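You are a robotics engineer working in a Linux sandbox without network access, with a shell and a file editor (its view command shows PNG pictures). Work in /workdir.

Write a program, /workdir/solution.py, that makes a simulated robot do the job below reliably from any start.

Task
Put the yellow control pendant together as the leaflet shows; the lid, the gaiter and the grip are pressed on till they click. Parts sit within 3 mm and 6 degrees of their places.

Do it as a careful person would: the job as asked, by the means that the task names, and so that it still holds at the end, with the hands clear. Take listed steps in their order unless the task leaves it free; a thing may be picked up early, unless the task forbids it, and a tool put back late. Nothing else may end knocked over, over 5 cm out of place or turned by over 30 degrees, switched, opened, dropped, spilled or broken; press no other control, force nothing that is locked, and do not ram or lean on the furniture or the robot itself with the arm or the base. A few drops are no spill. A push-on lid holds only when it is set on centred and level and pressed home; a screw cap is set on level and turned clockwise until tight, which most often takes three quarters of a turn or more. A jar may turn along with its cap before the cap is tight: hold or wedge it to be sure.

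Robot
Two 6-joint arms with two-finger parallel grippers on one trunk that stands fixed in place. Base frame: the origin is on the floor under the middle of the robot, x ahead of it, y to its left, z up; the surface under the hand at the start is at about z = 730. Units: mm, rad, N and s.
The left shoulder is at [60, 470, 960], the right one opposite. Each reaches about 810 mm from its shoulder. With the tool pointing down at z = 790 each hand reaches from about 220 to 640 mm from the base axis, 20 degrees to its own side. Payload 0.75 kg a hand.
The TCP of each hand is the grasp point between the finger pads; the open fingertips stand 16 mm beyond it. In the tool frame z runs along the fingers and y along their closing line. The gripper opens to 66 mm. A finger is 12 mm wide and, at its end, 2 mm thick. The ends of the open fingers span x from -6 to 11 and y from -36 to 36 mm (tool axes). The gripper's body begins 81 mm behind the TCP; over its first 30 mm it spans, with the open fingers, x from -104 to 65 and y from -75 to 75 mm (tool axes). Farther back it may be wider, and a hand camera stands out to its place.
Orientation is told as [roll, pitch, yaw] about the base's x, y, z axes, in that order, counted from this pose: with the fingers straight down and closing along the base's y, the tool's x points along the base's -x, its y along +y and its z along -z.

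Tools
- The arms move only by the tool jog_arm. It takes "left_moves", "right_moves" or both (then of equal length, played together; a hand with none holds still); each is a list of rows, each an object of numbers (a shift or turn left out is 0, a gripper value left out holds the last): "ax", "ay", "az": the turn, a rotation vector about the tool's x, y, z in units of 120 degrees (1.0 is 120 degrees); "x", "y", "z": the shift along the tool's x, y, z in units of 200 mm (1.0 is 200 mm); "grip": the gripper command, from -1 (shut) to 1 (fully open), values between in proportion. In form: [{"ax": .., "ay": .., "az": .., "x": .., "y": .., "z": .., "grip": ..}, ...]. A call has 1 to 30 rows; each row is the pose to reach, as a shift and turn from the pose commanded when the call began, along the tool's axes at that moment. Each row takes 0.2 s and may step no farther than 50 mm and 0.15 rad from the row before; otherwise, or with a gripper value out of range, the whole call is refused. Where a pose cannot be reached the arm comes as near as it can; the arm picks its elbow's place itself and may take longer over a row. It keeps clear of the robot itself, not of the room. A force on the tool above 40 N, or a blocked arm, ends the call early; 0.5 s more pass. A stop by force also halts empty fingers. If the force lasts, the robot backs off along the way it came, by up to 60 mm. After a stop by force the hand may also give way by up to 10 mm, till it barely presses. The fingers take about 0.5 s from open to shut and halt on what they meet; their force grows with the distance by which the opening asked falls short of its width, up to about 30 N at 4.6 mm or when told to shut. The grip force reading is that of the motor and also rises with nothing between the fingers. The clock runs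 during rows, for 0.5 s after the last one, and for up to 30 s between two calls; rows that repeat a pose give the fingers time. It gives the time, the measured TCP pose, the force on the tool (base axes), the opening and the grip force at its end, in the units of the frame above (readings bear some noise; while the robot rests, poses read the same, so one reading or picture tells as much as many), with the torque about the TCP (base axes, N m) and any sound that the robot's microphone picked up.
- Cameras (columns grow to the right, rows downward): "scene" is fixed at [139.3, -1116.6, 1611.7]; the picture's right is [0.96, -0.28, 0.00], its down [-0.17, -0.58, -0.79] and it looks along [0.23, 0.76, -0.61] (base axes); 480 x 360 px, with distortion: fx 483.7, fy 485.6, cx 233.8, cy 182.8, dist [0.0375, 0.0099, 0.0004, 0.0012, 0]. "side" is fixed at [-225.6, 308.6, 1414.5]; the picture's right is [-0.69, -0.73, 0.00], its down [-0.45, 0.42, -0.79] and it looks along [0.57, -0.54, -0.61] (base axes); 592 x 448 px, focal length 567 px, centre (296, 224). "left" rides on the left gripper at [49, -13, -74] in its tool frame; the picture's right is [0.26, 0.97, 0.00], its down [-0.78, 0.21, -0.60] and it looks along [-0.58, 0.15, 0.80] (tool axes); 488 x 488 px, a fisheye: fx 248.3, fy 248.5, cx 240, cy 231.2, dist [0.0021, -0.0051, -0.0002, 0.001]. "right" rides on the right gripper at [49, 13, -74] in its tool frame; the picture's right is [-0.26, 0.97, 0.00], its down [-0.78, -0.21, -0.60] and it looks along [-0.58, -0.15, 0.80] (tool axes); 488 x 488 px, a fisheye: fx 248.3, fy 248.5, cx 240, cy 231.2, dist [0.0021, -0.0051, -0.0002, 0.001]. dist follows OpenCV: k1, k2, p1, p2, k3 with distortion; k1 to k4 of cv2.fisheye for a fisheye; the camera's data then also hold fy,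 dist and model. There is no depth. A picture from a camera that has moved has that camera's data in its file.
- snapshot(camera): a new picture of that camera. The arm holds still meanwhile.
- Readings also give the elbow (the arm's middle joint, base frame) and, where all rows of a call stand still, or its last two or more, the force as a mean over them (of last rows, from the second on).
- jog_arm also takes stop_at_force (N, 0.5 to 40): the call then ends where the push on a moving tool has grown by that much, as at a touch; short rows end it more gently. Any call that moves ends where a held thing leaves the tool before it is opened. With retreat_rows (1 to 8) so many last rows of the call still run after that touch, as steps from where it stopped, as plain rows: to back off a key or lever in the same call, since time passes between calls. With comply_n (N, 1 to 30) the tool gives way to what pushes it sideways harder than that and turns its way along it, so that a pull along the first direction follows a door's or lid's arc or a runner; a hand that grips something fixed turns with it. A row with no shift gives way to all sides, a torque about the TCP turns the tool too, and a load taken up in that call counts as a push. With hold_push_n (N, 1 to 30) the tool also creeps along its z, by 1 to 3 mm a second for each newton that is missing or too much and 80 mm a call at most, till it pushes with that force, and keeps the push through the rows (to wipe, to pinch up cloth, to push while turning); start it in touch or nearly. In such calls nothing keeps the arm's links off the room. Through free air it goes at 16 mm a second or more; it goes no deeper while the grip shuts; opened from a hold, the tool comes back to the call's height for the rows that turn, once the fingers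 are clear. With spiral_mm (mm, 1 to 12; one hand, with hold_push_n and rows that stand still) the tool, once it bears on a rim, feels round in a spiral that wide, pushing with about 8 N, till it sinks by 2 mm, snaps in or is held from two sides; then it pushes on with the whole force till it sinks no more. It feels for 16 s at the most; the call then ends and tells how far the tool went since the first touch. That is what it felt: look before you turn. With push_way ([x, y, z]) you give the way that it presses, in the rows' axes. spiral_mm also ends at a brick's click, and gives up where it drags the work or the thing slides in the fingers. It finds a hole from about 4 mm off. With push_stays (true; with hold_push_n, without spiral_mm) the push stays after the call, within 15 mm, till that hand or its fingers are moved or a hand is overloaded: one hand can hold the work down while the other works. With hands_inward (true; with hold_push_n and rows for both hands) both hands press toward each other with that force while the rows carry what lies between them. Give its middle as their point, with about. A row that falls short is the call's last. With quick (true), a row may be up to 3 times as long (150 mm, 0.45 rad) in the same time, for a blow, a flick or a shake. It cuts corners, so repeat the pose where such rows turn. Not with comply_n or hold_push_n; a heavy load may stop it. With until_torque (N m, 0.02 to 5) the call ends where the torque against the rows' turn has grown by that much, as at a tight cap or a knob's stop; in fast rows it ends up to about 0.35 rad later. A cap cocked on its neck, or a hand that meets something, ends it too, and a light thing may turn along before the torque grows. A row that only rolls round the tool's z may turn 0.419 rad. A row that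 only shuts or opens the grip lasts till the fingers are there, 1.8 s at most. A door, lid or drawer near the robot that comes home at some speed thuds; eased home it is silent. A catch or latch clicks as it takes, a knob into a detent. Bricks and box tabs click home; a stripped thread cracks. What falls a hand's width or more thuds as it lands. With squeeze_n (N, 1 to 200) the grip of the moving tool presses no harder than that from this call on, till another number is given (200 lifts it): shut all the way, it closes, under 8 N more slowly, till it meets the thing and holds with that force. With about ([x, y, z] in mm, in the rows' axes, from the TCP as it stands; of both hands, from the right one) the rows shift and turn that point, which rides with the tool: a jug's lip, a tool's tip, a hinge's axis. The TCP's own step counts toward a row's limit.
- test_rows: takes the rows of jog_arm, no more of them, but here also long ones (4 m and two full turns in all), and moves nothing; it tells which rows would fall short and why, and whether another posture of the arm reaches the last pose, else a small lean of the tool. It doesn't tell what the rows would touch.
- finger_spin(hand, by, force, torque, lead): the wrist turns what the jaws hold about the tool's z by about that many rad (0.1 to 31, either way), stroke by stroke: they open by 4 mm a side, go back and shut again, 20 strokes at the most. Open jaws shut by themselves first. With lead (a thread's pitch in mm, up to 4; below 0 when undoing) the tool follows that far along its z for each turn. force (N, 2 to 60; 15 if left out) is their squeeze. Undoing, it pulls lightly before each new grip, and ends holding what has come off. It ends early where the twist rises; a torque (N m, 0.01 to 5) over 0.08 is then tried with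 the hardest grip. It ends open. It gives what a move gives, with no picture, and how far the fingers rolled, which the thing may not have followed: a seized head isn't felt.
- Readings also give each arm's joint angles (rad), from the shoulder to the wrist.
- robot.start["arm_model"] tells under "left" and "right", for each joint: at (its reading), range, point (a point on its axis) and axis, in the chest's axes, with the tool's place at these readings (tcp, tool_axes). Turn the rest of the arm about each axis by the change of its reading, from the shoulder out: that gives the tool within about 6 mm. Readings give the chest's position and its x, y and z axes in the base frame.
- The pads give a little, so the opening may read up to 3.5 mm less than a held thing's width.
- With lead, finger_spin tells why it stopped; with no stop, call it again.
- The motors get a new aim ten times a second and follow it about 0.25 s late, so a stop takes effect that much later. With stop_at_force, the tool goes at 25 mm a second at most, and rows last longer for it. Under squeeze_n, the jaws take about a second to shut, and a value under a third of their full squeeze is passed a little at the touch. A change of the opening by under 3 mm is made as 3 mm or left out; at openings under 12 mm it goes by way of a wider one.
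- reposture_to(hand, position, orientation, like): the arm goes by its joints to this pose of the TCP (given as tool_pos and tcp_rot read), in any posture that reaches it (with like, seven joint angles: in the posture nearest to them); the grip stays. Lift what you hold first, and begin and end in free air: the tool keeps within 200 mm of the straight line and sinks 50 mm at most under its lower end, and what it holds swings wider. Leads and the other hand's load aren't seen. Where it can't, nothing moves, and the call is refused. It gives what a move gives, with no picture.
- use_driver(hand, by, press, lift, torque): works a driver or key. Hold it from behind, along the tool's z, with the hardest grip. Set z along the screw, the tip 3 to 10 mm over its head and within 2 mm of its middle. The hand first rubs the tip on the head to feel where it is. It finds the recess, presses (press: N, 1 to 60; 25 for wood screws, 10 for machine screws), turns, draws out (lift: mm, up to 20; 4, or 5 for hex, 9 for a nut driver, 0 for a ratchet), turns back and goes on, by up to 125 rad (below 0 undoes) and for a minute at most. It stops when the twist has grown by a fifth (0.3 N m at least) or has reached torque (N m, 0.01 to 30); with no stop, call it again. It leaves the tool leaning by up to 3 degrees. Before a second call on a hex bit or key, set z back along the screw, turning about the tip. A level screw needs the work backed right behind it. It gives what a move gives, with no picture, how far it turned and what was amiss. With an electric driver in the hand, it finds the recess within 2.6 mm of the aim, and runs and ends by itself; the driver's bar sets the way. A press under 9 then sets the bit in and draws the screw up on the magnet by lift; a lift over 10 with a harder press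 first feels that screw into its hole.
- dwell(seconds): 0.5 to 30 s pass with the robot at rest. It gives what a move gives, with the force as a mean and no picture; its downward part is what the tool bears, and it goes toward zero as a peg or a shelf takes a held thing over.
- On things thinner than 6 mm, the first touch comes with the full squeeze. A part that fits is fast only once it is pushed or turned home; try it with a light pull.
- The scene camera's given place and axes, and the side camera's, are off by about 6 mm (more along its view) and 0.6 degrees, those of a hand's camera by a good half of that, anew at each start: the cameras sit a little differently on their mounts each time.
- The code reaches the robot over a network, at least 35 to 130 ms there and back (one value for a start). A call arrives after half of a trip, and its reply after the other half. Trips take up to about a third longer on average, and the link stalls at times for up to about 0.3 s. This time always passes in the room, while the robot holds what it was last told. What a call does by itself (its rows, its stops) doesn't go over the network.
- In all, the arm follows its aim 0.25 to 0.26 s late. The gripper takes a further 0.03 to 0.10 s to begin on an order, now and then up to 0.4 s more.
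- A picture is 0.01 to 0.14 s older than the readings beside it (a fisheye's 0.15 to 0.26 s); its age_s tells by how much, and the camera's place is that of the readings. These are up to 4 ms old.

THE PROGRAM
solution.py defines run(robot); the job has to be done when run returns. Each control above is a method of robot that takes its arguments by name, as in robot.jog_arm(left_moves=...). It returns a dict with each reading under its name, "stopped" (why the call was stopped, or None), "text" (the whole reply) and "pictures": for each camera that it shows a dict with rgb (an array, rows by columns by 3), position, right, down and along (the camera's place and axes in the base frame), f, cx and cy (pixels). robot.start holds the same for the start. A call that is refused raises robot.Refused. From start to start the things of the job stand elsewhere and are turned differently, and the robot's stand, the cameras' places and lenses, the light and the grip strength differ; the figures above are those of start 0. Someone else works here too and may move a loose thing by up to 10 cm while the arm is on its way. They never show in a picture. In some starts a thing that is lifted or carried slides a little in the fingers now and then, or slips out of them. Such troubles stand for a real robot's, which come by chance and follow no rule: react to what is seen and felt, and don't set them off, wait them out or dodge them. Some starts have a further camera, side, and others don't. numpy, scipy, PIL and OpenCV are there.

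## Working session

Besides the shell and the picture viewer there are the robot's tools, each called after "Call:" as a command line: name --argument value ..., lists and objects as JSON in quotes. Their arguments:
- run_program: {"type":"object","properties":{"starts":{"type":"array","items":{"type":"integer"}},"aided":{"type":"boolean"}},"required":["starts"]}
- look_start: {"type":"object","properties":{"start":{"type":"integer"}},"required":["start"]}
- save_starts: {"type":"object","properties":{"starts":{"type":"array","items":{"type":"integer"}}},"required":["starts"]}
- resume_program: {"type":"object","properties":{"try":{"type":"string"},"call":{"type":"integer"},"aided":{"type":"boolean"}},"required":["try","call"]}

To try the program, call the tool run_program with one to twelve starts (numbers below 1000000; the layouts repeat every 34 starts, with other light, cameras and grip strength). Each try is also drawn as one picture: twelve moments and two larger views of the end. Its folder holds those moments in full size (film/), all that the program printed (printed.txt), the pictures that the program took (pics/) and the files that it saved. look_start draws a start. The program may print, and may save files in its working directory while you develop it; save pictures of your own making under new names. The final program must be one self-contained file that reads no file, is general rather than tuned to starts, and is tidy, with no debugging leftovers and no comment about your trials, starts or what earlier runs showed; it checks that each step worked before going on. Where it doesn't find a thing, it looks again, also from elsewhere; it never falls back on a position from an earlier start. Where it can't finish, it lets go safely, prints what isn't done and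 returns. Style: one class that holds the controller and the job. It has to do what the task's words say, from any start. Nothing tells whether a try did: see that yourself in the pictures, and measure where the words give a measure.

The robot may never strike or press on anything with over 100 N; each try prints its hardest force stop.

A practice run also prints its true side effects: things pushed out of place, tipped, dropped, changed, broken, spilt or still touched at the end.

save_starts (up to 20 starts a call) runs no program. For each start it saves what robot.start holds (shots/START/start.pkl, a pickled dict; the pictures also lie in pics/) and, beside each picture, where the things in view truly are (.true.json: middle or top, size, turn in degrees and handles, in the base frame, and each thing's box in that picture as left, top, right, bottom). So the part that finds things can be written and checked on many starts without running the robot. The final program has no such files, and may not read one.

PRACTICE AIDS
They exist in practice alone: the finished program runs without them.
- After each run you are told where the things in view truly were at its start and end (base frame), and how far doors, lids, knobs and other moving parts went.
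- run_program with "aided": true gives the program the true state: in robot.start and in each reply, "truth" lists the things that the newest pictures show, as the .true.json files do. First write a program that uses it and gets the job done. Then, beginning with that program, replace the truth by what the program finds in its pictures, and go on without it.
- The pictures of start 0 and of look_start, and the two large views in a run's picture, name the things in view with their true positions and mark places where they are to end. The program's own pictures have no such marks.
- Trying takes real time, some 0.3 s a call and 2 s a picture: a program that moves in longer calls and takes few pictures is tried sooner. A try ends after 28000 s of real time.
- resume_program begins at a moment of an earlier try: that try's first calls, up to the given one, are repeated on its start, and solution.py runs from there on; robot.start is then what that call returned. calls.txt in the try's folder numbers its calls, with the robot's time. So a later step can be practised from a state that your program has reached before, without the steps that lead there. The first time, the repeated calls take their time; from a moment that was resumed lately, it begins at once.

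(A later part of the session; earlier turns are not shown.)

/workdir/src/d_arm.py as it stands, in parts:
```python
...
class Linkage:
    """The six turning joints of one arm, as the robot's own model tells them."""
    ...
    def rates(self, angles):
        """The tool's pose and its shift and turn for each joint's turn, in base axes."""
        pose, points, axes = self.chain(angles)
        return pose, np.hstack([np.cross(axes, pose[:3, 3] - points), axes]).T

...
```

Call:
run_program --starts '[9,14]' --aided true

```text
start 9: the program ran to its end; ended at 148 s after 154 calls; force stops 1, the hardest at 43 N; side effects: none; picture: runs/007_start9/film.png
truly, at the start (base frame, mm): pendant case middle [420.0, -120.0, 754.0], turned -93.0 degrees; slot grommet middle [305.0, -92.0, 739.0], turned 56.0 degrees; damper ring middle [305.0, -226.0, 736.0], turned -5.0 degrees; slot grommet middle [420.0, -288.0, 739.0], turned 146.0 degrees; damper ring middle [532.0, -399.0, 736.0], turned -166.0 degrees; joystick board middle [400.0, 126.0, 779.0], turned -76.0 degrees; rubber keypad middle [412.0, -349.0, 744.0], turned -92.0 degrees; lid gasket middle [508.0, 139.0, 744.0], turned -88.0 degrees; clamp collar middle [256.0, -299.0, 734.0], turned 2.0 degrees; pendant lid middle [269.0, 81.0, 738.0], turned -102.0 degrees; stick gaiter middle [506.0, -297.0, 747.0], turned -117.0 degrees; stick grip middle [279.0, -152.0, 743.0], turned 17.0 degrees; wooden board rest middle [470.0, 138.0, 736.0], turned -88.0 degrees; pendant leaflet middle [672.0, -84.0, 863.0], turned -89.0 degrees
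truly, at the end (base frame, mm): pendant case middle [420.0, -120.0, 754.0], turned -93.0 degrees; slot grommet middle [305.0, -92.0, 739.0], turned 56.0 degrees; damper ring middle [305.0, -226.0, 736.0], turned -5.0 degrees; slot grommet middle [420.0, -288.0, 739.0], turned 146.0 degrees; damper ring middle [532.0, -399.0, 736.0], turned -166.0 degrees; joystick board middle [400.0, 126.0, 779.0], turned -76.0 degrees; rubber keypad middle [412.0, -349.0, 744.0], turned -92.0 degrees; lid gasket middle [508.0, 139.0, 744.0], turned -88.0 degrees; clamp collar middle [256.0, -299.0, 734.0], turned 2.0 degrees; pendant lid middle [269.0, 81.0, 738.0], turned -102.0 degrees; stick gaiter middle [506.0, -297.0, 747.0], turned -117.0 degrees; stick grip middle [279.0, -152.0, 743.0], turned 17.0 degrees; pendant leaflet middle [672.0, -84.0, 863.0], turned -89.0 degrees; wooden board rest middle [470.0, 138.0, 736.0], turned -88.0 degrees
]
left_ft_force: [2.2, -1.9, 0.7]
left_moment: [0.01, -0.02, -0.03]
left_grip_width: 65.8
left_grasp_force: 0.0
left_joint angles: [0.616, -0.195, 0.0, 1.984, 0.009, 1.342, 0.609]
left_elbow: [59.9, 469.9, 1266.0]

time: 81.9
left_tool_pos: [299.0, 300.0, 1001.3]
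left_tcp_rot: [-0.014, -0.003, -0.002]
left_ft_force: [0.2, -0.7, -0.2]
left_moment: [0.0, 0.0, 0.0]
left_grip_width: 65.8
left_grasp_force: 0.1
left_joint angles: [0.613, -0.201, 0.0, 1.99, 0.01, 1.344, 0.607]
left_elbow: [58.9, 471.2, 1266.1]
right_
1 66.0 0.2
0.75 58.0 0.0
0.5 49.0 0.0
0.25 41.0 0.0
0 33.0 0.1
-0.25 25.0 0.0
-0.5 16.0 0.0
-0.75 8.1 0.0
-1 0.0 25.7
790 [419.6, -123.6, 785.0] [-0.007, 0.007, -0.002] [0.57, 0.27, 0.45] None
784 [418.6, -124.3, 778.2] [-0.012, 0.012, -0.002] [-0.69, -0.68, 0.79] None
778 [418.4, -124.0, 772.6] [-0.012, 0.012, -0.002] [-0.66, -0.92, 1.03] None
772 [419.1, -123.3, 767.3] [-0.01, 0.009, -0.002] [-0.15, 0.52, 0.82] None
766 [419.1, -123.2, 762.8] [-0.01, 0.009, -0.002] [-0.49, -0.46, 4.95] None
760 [419.2, -123.2, 762.6] [-0.01, 0.009, 0.0] [-4.04, -4.81, 13.54] None
754 [419.3, -123.1, 762.5] [-0.01, 0.007, 0.0] [-7.13, -7.79, 21.31] None
748 [419.4, -123.1, 762.4] [-0.01, 0.007, 0.0] [-10.02, -10.23, 28.93] None
742 [420.9, -124.6, 763.2] [-0.011, 0.004, 0.0] [-11.96, -13.21, 34.79] stopped in row 5 (right hand): the force on the tool passed its limit at 43 N (the readings are from after the stop); the commanded pose is now the measured one
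time: 147.6
left_tool_pos: [299.1, 300.4, 1002.3]
left_tcp_rot: [-0.016, -0.005, -0.002]
left_ft_force: [-0.7, 0.3, 0.2]
left_mean force: [0.69, -0.57, 0.24]
left_moment: [-0.03, 0.01, 0.0]
left_grip_width: 65.8
left_grasp_force: 0.1
left_joint angles: [0.609, -0.204, 0.0, 1.99, 0.01, 1.344, 0.606]
left_elbow: [58.0, 472.1, 1265.9]
right_tool_pos: [420.9, -124.6, 763.2]
right_tcp_rot: [-0.011, 0.004, 0.0]
right_ft_force: [-0.2, -0.6, 0.8]
right_mean force: [-11.96, -13.21, 34.79]
right_moment: [-0.02, 0.05, 0.02]
right_grip_width: 0.0
right_grasp_force: 0.1
right_joint angles: [0.766, 0.78, 0.0, 1.386, -0.005, 0.986, 0.77]
right_elbow: [243.1, -294.0, 1130.9]
right joints allow a turn about the tool's z of: [2.269, -3.84]
chest position: [0.1, -0.1, 960.0]
chest axes: [[1.0, 0.0, 0.0], [0.0, 1.0, 0.0], [0.0, 0.0, 1.0]]
stops so far: 1, the hardest at 43 N
stopped in row 5 (right hand): the force on the tool passed its limit at 43 N (the readings are from after the stop); the commanded pose is now the measured one

start 14: the program ran to its end; ended at 140 s after 154 calls; force stops 1, the hardest at 41 N; side effects: none; picture: runs/007_start14/film.png
truly, at the start (base frame, mm): pendant case middle [470.0, -160.0, 754.0], turned -90.0 degrees; slot grommet middle [313.0, -188.0, 739.0], turned -31.0 degrees; damper ring middle [468.0, -374.0, 736.0], turned 46.0 degrees; slot grommet middle [321.0, -324.0, 739.0], turned -114.0 degrees; damper ring middle [337.0, -398.0, 736.0], turned 162.0 degrees; joystick board middle [477.0, 116.0, 779.0], turned -97.0 degrees; rubber keypad middle [596.0, -431.0, 744.0], turned 30.0 degrees; lid gasket middle [537.0, 108.0, 744.0], turned -106.0 degrees; clamp collar middle [357.0, -63.0, 734.0], turned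 51.0 degrees; pendant lid middle [349.0, 101.0, 738.0], turned -75.0 degrees; stick gaiter middle [575.0, -258.0, 747.0], turned -17.0 degrees; stick grip middle [592.0, -52.0, 743.0], turned -104.0 degrees; wooden board rest middle [500.0, 118.0, 736.0], turned -106.0 degrees
truly, at the end (base frame, mm): pendant case middle [470.0, -160.0, 754.0], turned -90.0 degrees; slot grommet middle [313.0, -188.0, 739.0], turned -31.0 degrees; damper ring middle [468.0, -374.0, 736.0], turned 46.0 degrees; slot grommet middle [321.0, -324.0, 739.0], turned -114.0 degrees; damper ring middle [337.0, -398.0, 736.0], turned 162.0 degrees; joystick board middle [477.0, 116.0, 779.0], turned -97.0 degrees; rubber keypad middle [596.0, -431.0, 744.0], turned 30.0 degrees; lid gasket middle [537.0, 108.0, 744.0], turned -106.0 degrees; clamp collar middle [357.0, -63.0, 734.0], turned 51.0 degrees; pendant lid middle [349.0, 101.0, 738.0], turned -75.0 degrees; stick gaiter middle [575.0, -258.0, 747.0], turned -17.0 degrees; stick grip middle [592.0, -52.0, 743.0], turned -104.0 degrees; pendant leaflet middle [741.0, -106.0, 863.0], turned -94.0 degrees; wooden board rest middle [500.0, 118.0, 736.0], turned -106.0 degrees
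t_force: [1.6, -1.8, 0.5]
left_moment: [0.01, 0.0, 0.02]
left_grip_width: 65.8
left_grasp_force: 0.1
left_joint angles: [0.609, -0.192, 0.0, 1.983, 0.014, 1.347, 0.6]
left_elbow: [60.8, 469.1, 1266.0]
right_
time: 77.1
left_tool_pos: [299.1, 300.5, 1000.7]
left_tcp_rot: [-0.014, 0.002, -0.005]
left_ft_force: [-0.2, 0.7, -0.2]
left_moment: [0.0, 0.02, -0.03]
left_grip_width: 65.8
left_grasp_force: 0.1
left_joint angles: [0.609, -0.199, 0.0, 1.988, 0.014, 1.347, 0.6]
left_elbow: [58.9, 470.0, 1266.0]
righ
1 66.1 0.1
0.75 58.1 0.1
0.5 49.0 0.1
0.25 40.9 0.1
0 32.9 0.1
-0.25 24.8 0.2
-0.5 16.1 0.1
-0.75 8.0 0.1
-1 0.0 22.5
790 [469.5, -162.7, 785.1] [-0.007, 0.009, 0.002] [0.77, 0.16, 0.83] None
784 [469.0, -162.7, 779.7] [-0.007, 0.009, 0.002] [0.75, 0.35, 1.17] None
778 [469.2, -162.9, 774.3] [-0.007, 0.007, 0.002] [0.36, 0.23, 0.76] None
772 [468.7, -162.8, 767.2] [-0.009, 0.009, 0.002] [0.16, -0.19, 0.9] None
766 [468.8, -163.1, 762.2] [-0.007, 0.009, 0.002] [0.0, -1.56, 5.97] None
760 [468.9, -163.1, 762.2] [-0.007, 0.009, 0.002] [-3.51, -3.42, 13.72] None
754 [469.1, -163.1, 762.1] [-0.007, 0.007, 0.0] [-6.5, -5.88, 21.42] None
748 [469.2, -163.1, 762.1] [-0.007, 0.007, 0.0] [-11.23, -9.34, 27.47] None
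742 [470.0, -165.6, 762.2] [-0.01, 0.011, -0.002] [-14.64, -12.18, 34.23] stopped in row 6 (right hand): the force on the tool passed its limit at 41 N (the readings are from after the stop); the commanded pose is now the measured one
time: 139.7
left_tool_pos: [298.8, 300.8, 1001.8]
left_tcp_rot: [-0.016, 0.0, -0.005]
left_ft_force: [0.7, -0.8, -0.1]
left_mean force: [0.61, -0.33, 0.54]
left_moment: [0.01, 0.0, -0.03]
left_grip_width: 65.8
left_grasp_force: 0.0
left_joint angles: [0.607, -0.202, 0.0, 1.99, 0.012, 1.347, 0.599]
left_elbow: [58.1, 470.9, 1266.0]
right_tool_pos: [470.0, -165.6, 762.2]
right_tcp_rot: [-0.01, 0.011, -0.002]
right_ft_force: [-0.3, -0.1, -0.2]
right_mean force: [-14.64, -12.18, 34.23]
right_moment: [-0.04, 0.04, -0.01]
right_grip_width: 0.0
right_grasp_force: 0.1
right_joint angles: [0.639, 0.817, 0.0, 1.314, -0.002, 1.025, 0.642]
right_elbow: [267.9, -315.0, 1122.0]
right joints allow a turn about the tool's z of: [2.269, -3.665]
chest position: [0.1, 0.0, 960.1]
chest axes: [[1.0, 0.0001, 0.0], [-0.0001, 1.0, 0.0], [0.0, 0.0, 1.0]]
stops so far: 1, the hardest at 41 N
stopped in row 6 (right hand): the force on the tool passed its limit at 41 N (the readings are from after the stop); the commanded pose is now the measured one
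```

```bash
cd /workdir; cat > t4.py <<'E'
from eng import *
np.set_printoptions(precision=1,suppress=True,linewidth=170)
for s in (9,14):
    S=pickle.load(open(f'shots/{s}/start.pkl','rb'))
    L=pickle.load(open(f'runs/007_start{s}/fr.pkl','rb'))
    segs=[]
    for e in L:
        if e['tag']=='rest': segs.append([])
        segs[-1].append(e)
    for seg in segs:
        lag=np.array([(e['qc']-e['q'])*1e3 for e in seg])
        upv=lag[[1,4,5]].mean(0); dn=lag[[2,3,6]].mean(0); mid=(upv+dn)/2
        print(s,seg[0]['h'],'half',(upv-dn)/2,'mid',mid,'sd',lag[[1,4,5]].std(0),'rest',lag[0]-mid)
    if s==9:
        seg=segs[1]; lag=np.array([(e['qc']-e['q'])*1e3 for e in seg]); mid=(lag[[1,4,5]].mean(0)+lag[[2,3,6]].mean(0))/2
        for e,l in zip(seg,lag): print(e['tag'],((e['qc']-seg[0]['qc'])*1e3)[0].round(),l-mid,e['f'])
    K=Linkage(S['arm_model']['right'],np.array([0,0,960.]))
    seg=segs[2]; lag=np.array([(e['qc']-e['q'])*1e3 for e in seg]); mid=(lag[[1,4,5]].mean(0)+lag[[2,3,6]].mean(0))/2
    for e,l in zip(seg,lag):
        if e['tag']=='press':
            J=K.rates(e['q'])[1]; tau=-(J[:3].T@e['f']/1000+J[3:].T@e['m'])
            print(l-mid,e['f'],e['m'],np.round(tau*1e3/(l-mid),1))
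E
python3 t4.py
```

```text
9 left half [  2.  -10.7   7.1   3.3   4.4   2.5] mid [  0.3 -16.1 -11.4  -0.2   2.2  -0.9] sd [1.3 0.9 1.4 1.4 1.8 2.1] rest [ -4.5 -10.5   8.1   0.5  -2.1   0.8]
9 right half [ -1.4 -12.7   7.8   4.    3.7   2.7] mid [ -1.7 -23.   -8.1   0.4  -0.3  -3.2] sd [0.9 3.1 3.7 0.2 3.  1.4] rest [ 0.9 13.  -7.4 -1.4 -2.5  6. ]
9 right half [ 1.8 -7.   8.9  4.   1.6  1.5] mid [ 1.2 -9.5 -8.5 -0.6  1.4 -0.2] sd [3.2 1.5 0.3 2.2 1.1 3.5] rest [-5.7 -5.8  5.1  1.5 -1.  -6.8]
rest 0.0 [ 0.9 13.  -7.4 -1.4 -2.5  6. ] [-2.45, -2.63, -0.33]
big 50.0 [-2.3 -9.1  3.6  4.   6.1  1.5] [2.1, 2.1, -2.1]
big 0.0 [ 1.2 13.9 -8.5 -5.4 -1.5 -2.7] [-2.5, -2.8, -0.6]
big -50.0 [ 2.4 13.8 -9.7 -5.7 -2.7 -0.9] [-2.7, -2.0, -0.4]
big 0.0 [ -1.7 -16.6  12.6   3.7  -0.5   2. ] [3.4, 3.0, -0.7]
big 50.0 [ -0.1 -12.3   7.1   4.3   5.7   4.6] [2.3, 2.4, 0.0]
big 0.0 [ 0.5 10.3 -5.1 -1.  -7.  -4.5] [-2.2, -2.1, -0.4]
small 0.0 [ 0.6  9.5 -3.7 -1.  -7.5 -4.4] [-2.53, -2.61, -0.28]
small -4.0 [-3.4 13.3 -7.2 -4.1  1.5 -0.8] [-1.5, -1.2, -0.6]
small -8.0 [-0.6 13.  -8.8 -7.3 -1.2  0.7] [-3.2, -2.6, -0.3]
small -12.0 [-1.9 13.6 -7.8 -4.8  1.1 -0.5] [-2.5, -1.7, 0.4]
small -16.0 [-2.  13.6 -8.9 -7.3 -0.3 -3. ] [-2.7, -1.8, -0.3]
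small -20.0 [-1.7 12.7 -7.4 -6.3  3.1  4.7] [-2.2, -1.5, 0.4]
small -24.0 [ -1.2  17.3 -12.8  -8.2   5.    2.6] [-2.1, -2.1, -0.1]
small -28.0 [-3.7 13.2 -8.9 -1.1 -0.4 -1.2] [-2.2, -1.9, -0.2]
small -32.0 [-3.7 12.3 -5.4  1.1  4.  -2.2] [-1.2, -0.3, 0.6]
small -36.0 [-2.5 12.5 -6.9 -1.9 -4.9 -1.3] [-3.1, -2.3, -0.6]
small -40.0 [-3.  12.7 -6.4 -1.2 -1.5 -2.4] [-1.9, -1.9, -0.1]
small -44.0 [-1.5 12.4 -5.5 -4.6 -3.8 -5.1] [-3.5, -2.6, -0.7]
small -48.0 [-2.6 14.9 -8.2 -4.9  2.9  1.5] [-1.3, -2.1, 0.5]
small -50.0 [ -3.3  15.4 -10.3  -5.4   1.2   0.3] [-3.0, -2.9, -0.8]
small -46.0 [ 1.  10.2 -4.5 -1.6  7.5  4.6] [0.6, 0.6, 0.7]
small -42.0 [ 5.5  6.5 -1.4  1.  10.6  9.6] [1.2, 1.5, 0.1]
small -38.0 [ 5.8  2.3  2.6  2.5 -1.8 10.9] [-0.1, -1.1, -0.3]
small -34.0 [ 7.7 -1.1  5.3 -1.5 -0.   6.4] [1.6, 1.0, 0.9]
small -30.0 [ 4.4 -4.7  5.2  3.6  2.6  2.7] [2.6, 0.9, 0.3]
small -26.0 [ 7.6 -8.4  6.3 -0.2  1.   8.3] [2.6, 1.6, -0.3]
small -22.0 [  4.4 -12.6   8.2   2.6   1.5   7.5] [3.0, 2.9, -0.8]
small -18.0 [  5.1 -11.4   5.7   3.7   3.8  11.2] [3.4, 2.5, 0.5]
small -14.0 [  4.  -11.3   5.1   6.9   4.4   1.3] [2.9, 2.2, -0.7]
small -10.0 [ 6.1 -8.9  1.6 -0.9  4.9  5. ] [3.5, 2.6, 0.1]
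small -6.0 [  7.2 -12.4   5.   -2.    3.9   5.7] [2.3, 2.4, -0.4]
small -2.0 [  7.9 -11.1   4.7  -1.    2.6   7.4] [3.4, 2.0, -0.6]
wait -2.0 [ 7.5 -9.6  2.8 -1.   3.   7. ] [2.58, 2.3, -0.49]
back 0.0 [  6.5 -12.1   5.3   0.9   5.    5.9] [2.5, 2.0, -1.4]
[3.3 2.8 2.1 0.8 1.8 2.7] [0.57, 0.27, 0.45] [0.05, 0.03, 0.01] [ 27.2 120.9 160.8 -11.7  73.9   3.9]
[ 2.9  0.5  3.5  0.9 -4.3  2.2] [-0.69, -0.68, 0.79] [-0.03, 0.03, -0.01] [  5.3 374.9 -55.3  -3.2  55.2  -4.5]
[ 2.2  0.8  4.4  0.9 -5.5  1.5] [-0.66, -0.92, 1.03] [0.0, 0.03, 0.01] [ 41.8 345.8 -39.2  25.5  44.9   6.7]
[ 1.9  1.2  6.5  1.7 -4.4  0.8] [-0.15, 0.52, 0.82] [-0.04, 0.07, 0.02] [-136.9  323.9   33.6  -51.9    6.7   25.8]
[ 1.7  3.8  7.2  1.7 -7.8  0.6] [-0.49, -0.46, 4.95] [-0.04, 0.04, 0.01] [ -8.4 605.2 125.9   3.   26.2  15.8]
[  1.9  15.    7.8   1.7 -19.7   2.7] [-4.04, -4.81, 13.54] [-0.09, 0.15, 0.02] [163.6 356.6 108.8  51.8  74.    7.4]
[  1.3  27.3   6.8   3.4 -29.4   1.2] [-7.13, -7.79, 21.31] [-0.15, 0.16, 0.04] [216.8 305.4 167.9  38.9  80.8  32.4]
[  1.5  39.2   6.5   3.4 -41.1   1.4] [-10.02, -10.23, 28.93] [-0.24, 0.39, 0.05] [103.6 285.3 212.8   5.1  82.2  37.7]
[  4.6  54.    4.    6.8 -51.8   2.5] [-11.96, -13.21, 34.79] [-0.02, 0.05, 0.02] [135.  256.3 495.7  32.2  70.9   7.6]
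14 left half [  0.5 -10.9   6.2   5.9   3.9   3. ] mid [ -0.1 -23.1  -7.4   1.9   5.2  -0.8] sd [1.  1.5 3.6 0.5 2.1 2.2] rest [-3.8 -6.8  7.2 -2.7 -7.1 -5.5]
14 right half [  0.4 -14.2   9.2   0.9   2.7   4.8] mid [ -1.3 -21.5  -8.7  -0.2  -0.9  -0.9] sd [2.1 2.6 4.2 1.2 3.4 3.4] rest [  2.8  15.1 -10.9   0.1   2.2   9.6]
14 right half [ 3.3 -7.1  8.5  2.   2.3  4.4] mid [  6.5 -12.1  -9.4   2.8   3.2   6.4] sd [3.7 1.1 1.5 3.6 2.3 4.9] rest [-13.4  -6.2  10.2  -0.2  -5.8 -16.8]
[-3.   2.5  9.4 -2.5 -5.  -1. ] [0.77, 0.16, 0.83] [-0.03, -0.03, 0.03] [-47.3 220.3  50.  -43.6 -29.2 -30.8]
[-3.6  4.7  7.4 -2.5 -5.2 -1.5] [0.75, 0.35, 1.17] [-0.03, 0.01, 0.01] [-21.7 153.   75.8 -19.9 -25.6  -6.3]
[-3.5  6.5  6.  -1.1 -4.1 -2.2] [0.36, 0.23, 0.76] [-0.01, 0.02, 0.05] [  9.6  68.3  53.5 -24.6 -15.  -23. ]
[-4.4  3.6  7.6 -0.7 -5.5 -3.3] [0.16, -0.19, 0.9] [-0.05, 0.03, 0.02] [ -24.4  113.6   23.6 -107.6    9.8   -6. ]
[-3.2  6.4  5.8 -2.5 -5.4 -1.2] [0.0, -1.56, 5.97] [-0.02, 0.1, 0.03] [-191.1  433.1  184.   -76.    54.6  -26.1]
[ -3.1  17.8   6.5  -2.6 -17.4  -1. ] [-3.51, -3.42, 13.72] [-0.1, 0.25, 0.09] [-75.5 325.8 223.1 -37.1  72.6 -88.1]
[ -3.3  29.8   5.3  -1.1 -26.6  -4. ] [-6.5, -5.88, 21.42] [-0.17, 0.41, 0.07] [-103.6  294.9  344.6  -73.6   83.2  -17.7]
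[ -3.2  41.6   5.1  -1.1 -38.2  -3.9] [-11.23, -9.34, 27.47] [-0.21, 0.47, 0.1] [-86.9 256.4 228.8 -74.7  90.8 -25.9]
[  1.7  53.5   4.9  -1.1 -54.9  -1.1] [-14.64, -12.18, 34.23] [-0.04, 0.04, -0.01] [ 327.8  255.3  346.8 -172.4   72.     9.7]
```

```bash
cd /workdir && ls -la && ls src runs && wc -l src/*.py *.py
```

```text
total 360
drwxr-xr-x  9 agent agent   4096 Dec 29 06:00 .
drwxr-xr-x 22 root  root    4096 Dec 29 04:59 ..
drwxr-xr-x  2 agent agent   4096 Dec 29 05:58 __pycache__
-rw-r--r--  1 agent agent   1824 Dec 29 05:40 base.py
-rw-r--r--  1 agent agent 166372 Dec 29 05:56 cal_006_start9.pkl
-rw-r--r--  1 agent agent   3163 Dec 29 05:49 case_fit.pkl
-rw-r--r--  1 agent agent   2040 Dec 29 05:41 dv.py
-rw-r--r--  1 agent agent   3219 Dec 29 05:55 eng.py
-rw-r--r--  1 agent agent   1189 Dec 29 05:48 fit_case.py
drwxr-xr-x  2 agent agent   4096 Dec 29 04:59 pics
drwxr-xr-x  8 agent agent   4096 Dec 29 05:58 runs
drwxr-xr-x 36 agent agent   4096 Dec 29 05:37 shots
-rw-r--r--  1 agent agent   2490 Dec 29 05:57 solution.py
drwxr-xr-x  2 agent agent   4096 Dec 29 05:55 src
drwxr-xr-x  3 agent agent   4096 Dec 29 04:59 start0
-rw-r--r--  1 agent agent    562 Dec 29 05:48 t1.py
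-rw-r--r--  1 agent agent    764 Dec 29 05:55 t2.py
-rw-r--r--  1 agent agent   2300 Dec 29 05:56 t3.py
-rw-r--r--  1 agent agent   1177 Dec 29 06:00 t4.py
-rw-r--r--  1 agent agent    530 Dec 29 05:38 tab.py
-rw-r--r--  1 agent agent  36966 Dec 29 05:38 tab.txt
-rw-r--r--  1 agent agent  73534 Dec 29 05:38 truth_all.pkl
drwxr-xr-x  2 agent agent   4096 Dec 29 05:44 v
runs:
003_start0
004_start28
005_start9
006_start9
007_start14
007_start9

src:
a_geom.py
b_pal.py
c_vision.py
d_arm.py
  204 src/a_geom.py
    6 src/b_pal.py
  162 src/c_vision.py
   47 src/d_arm.py
   34 base.py
   38 dv.py
   55 eng.py
   22 fit_case.py
   45 solution.py
   11 t1.py
   14 t2.py
   44 t3.py
   22 t4.py
   14 tab.py
  718 total
```

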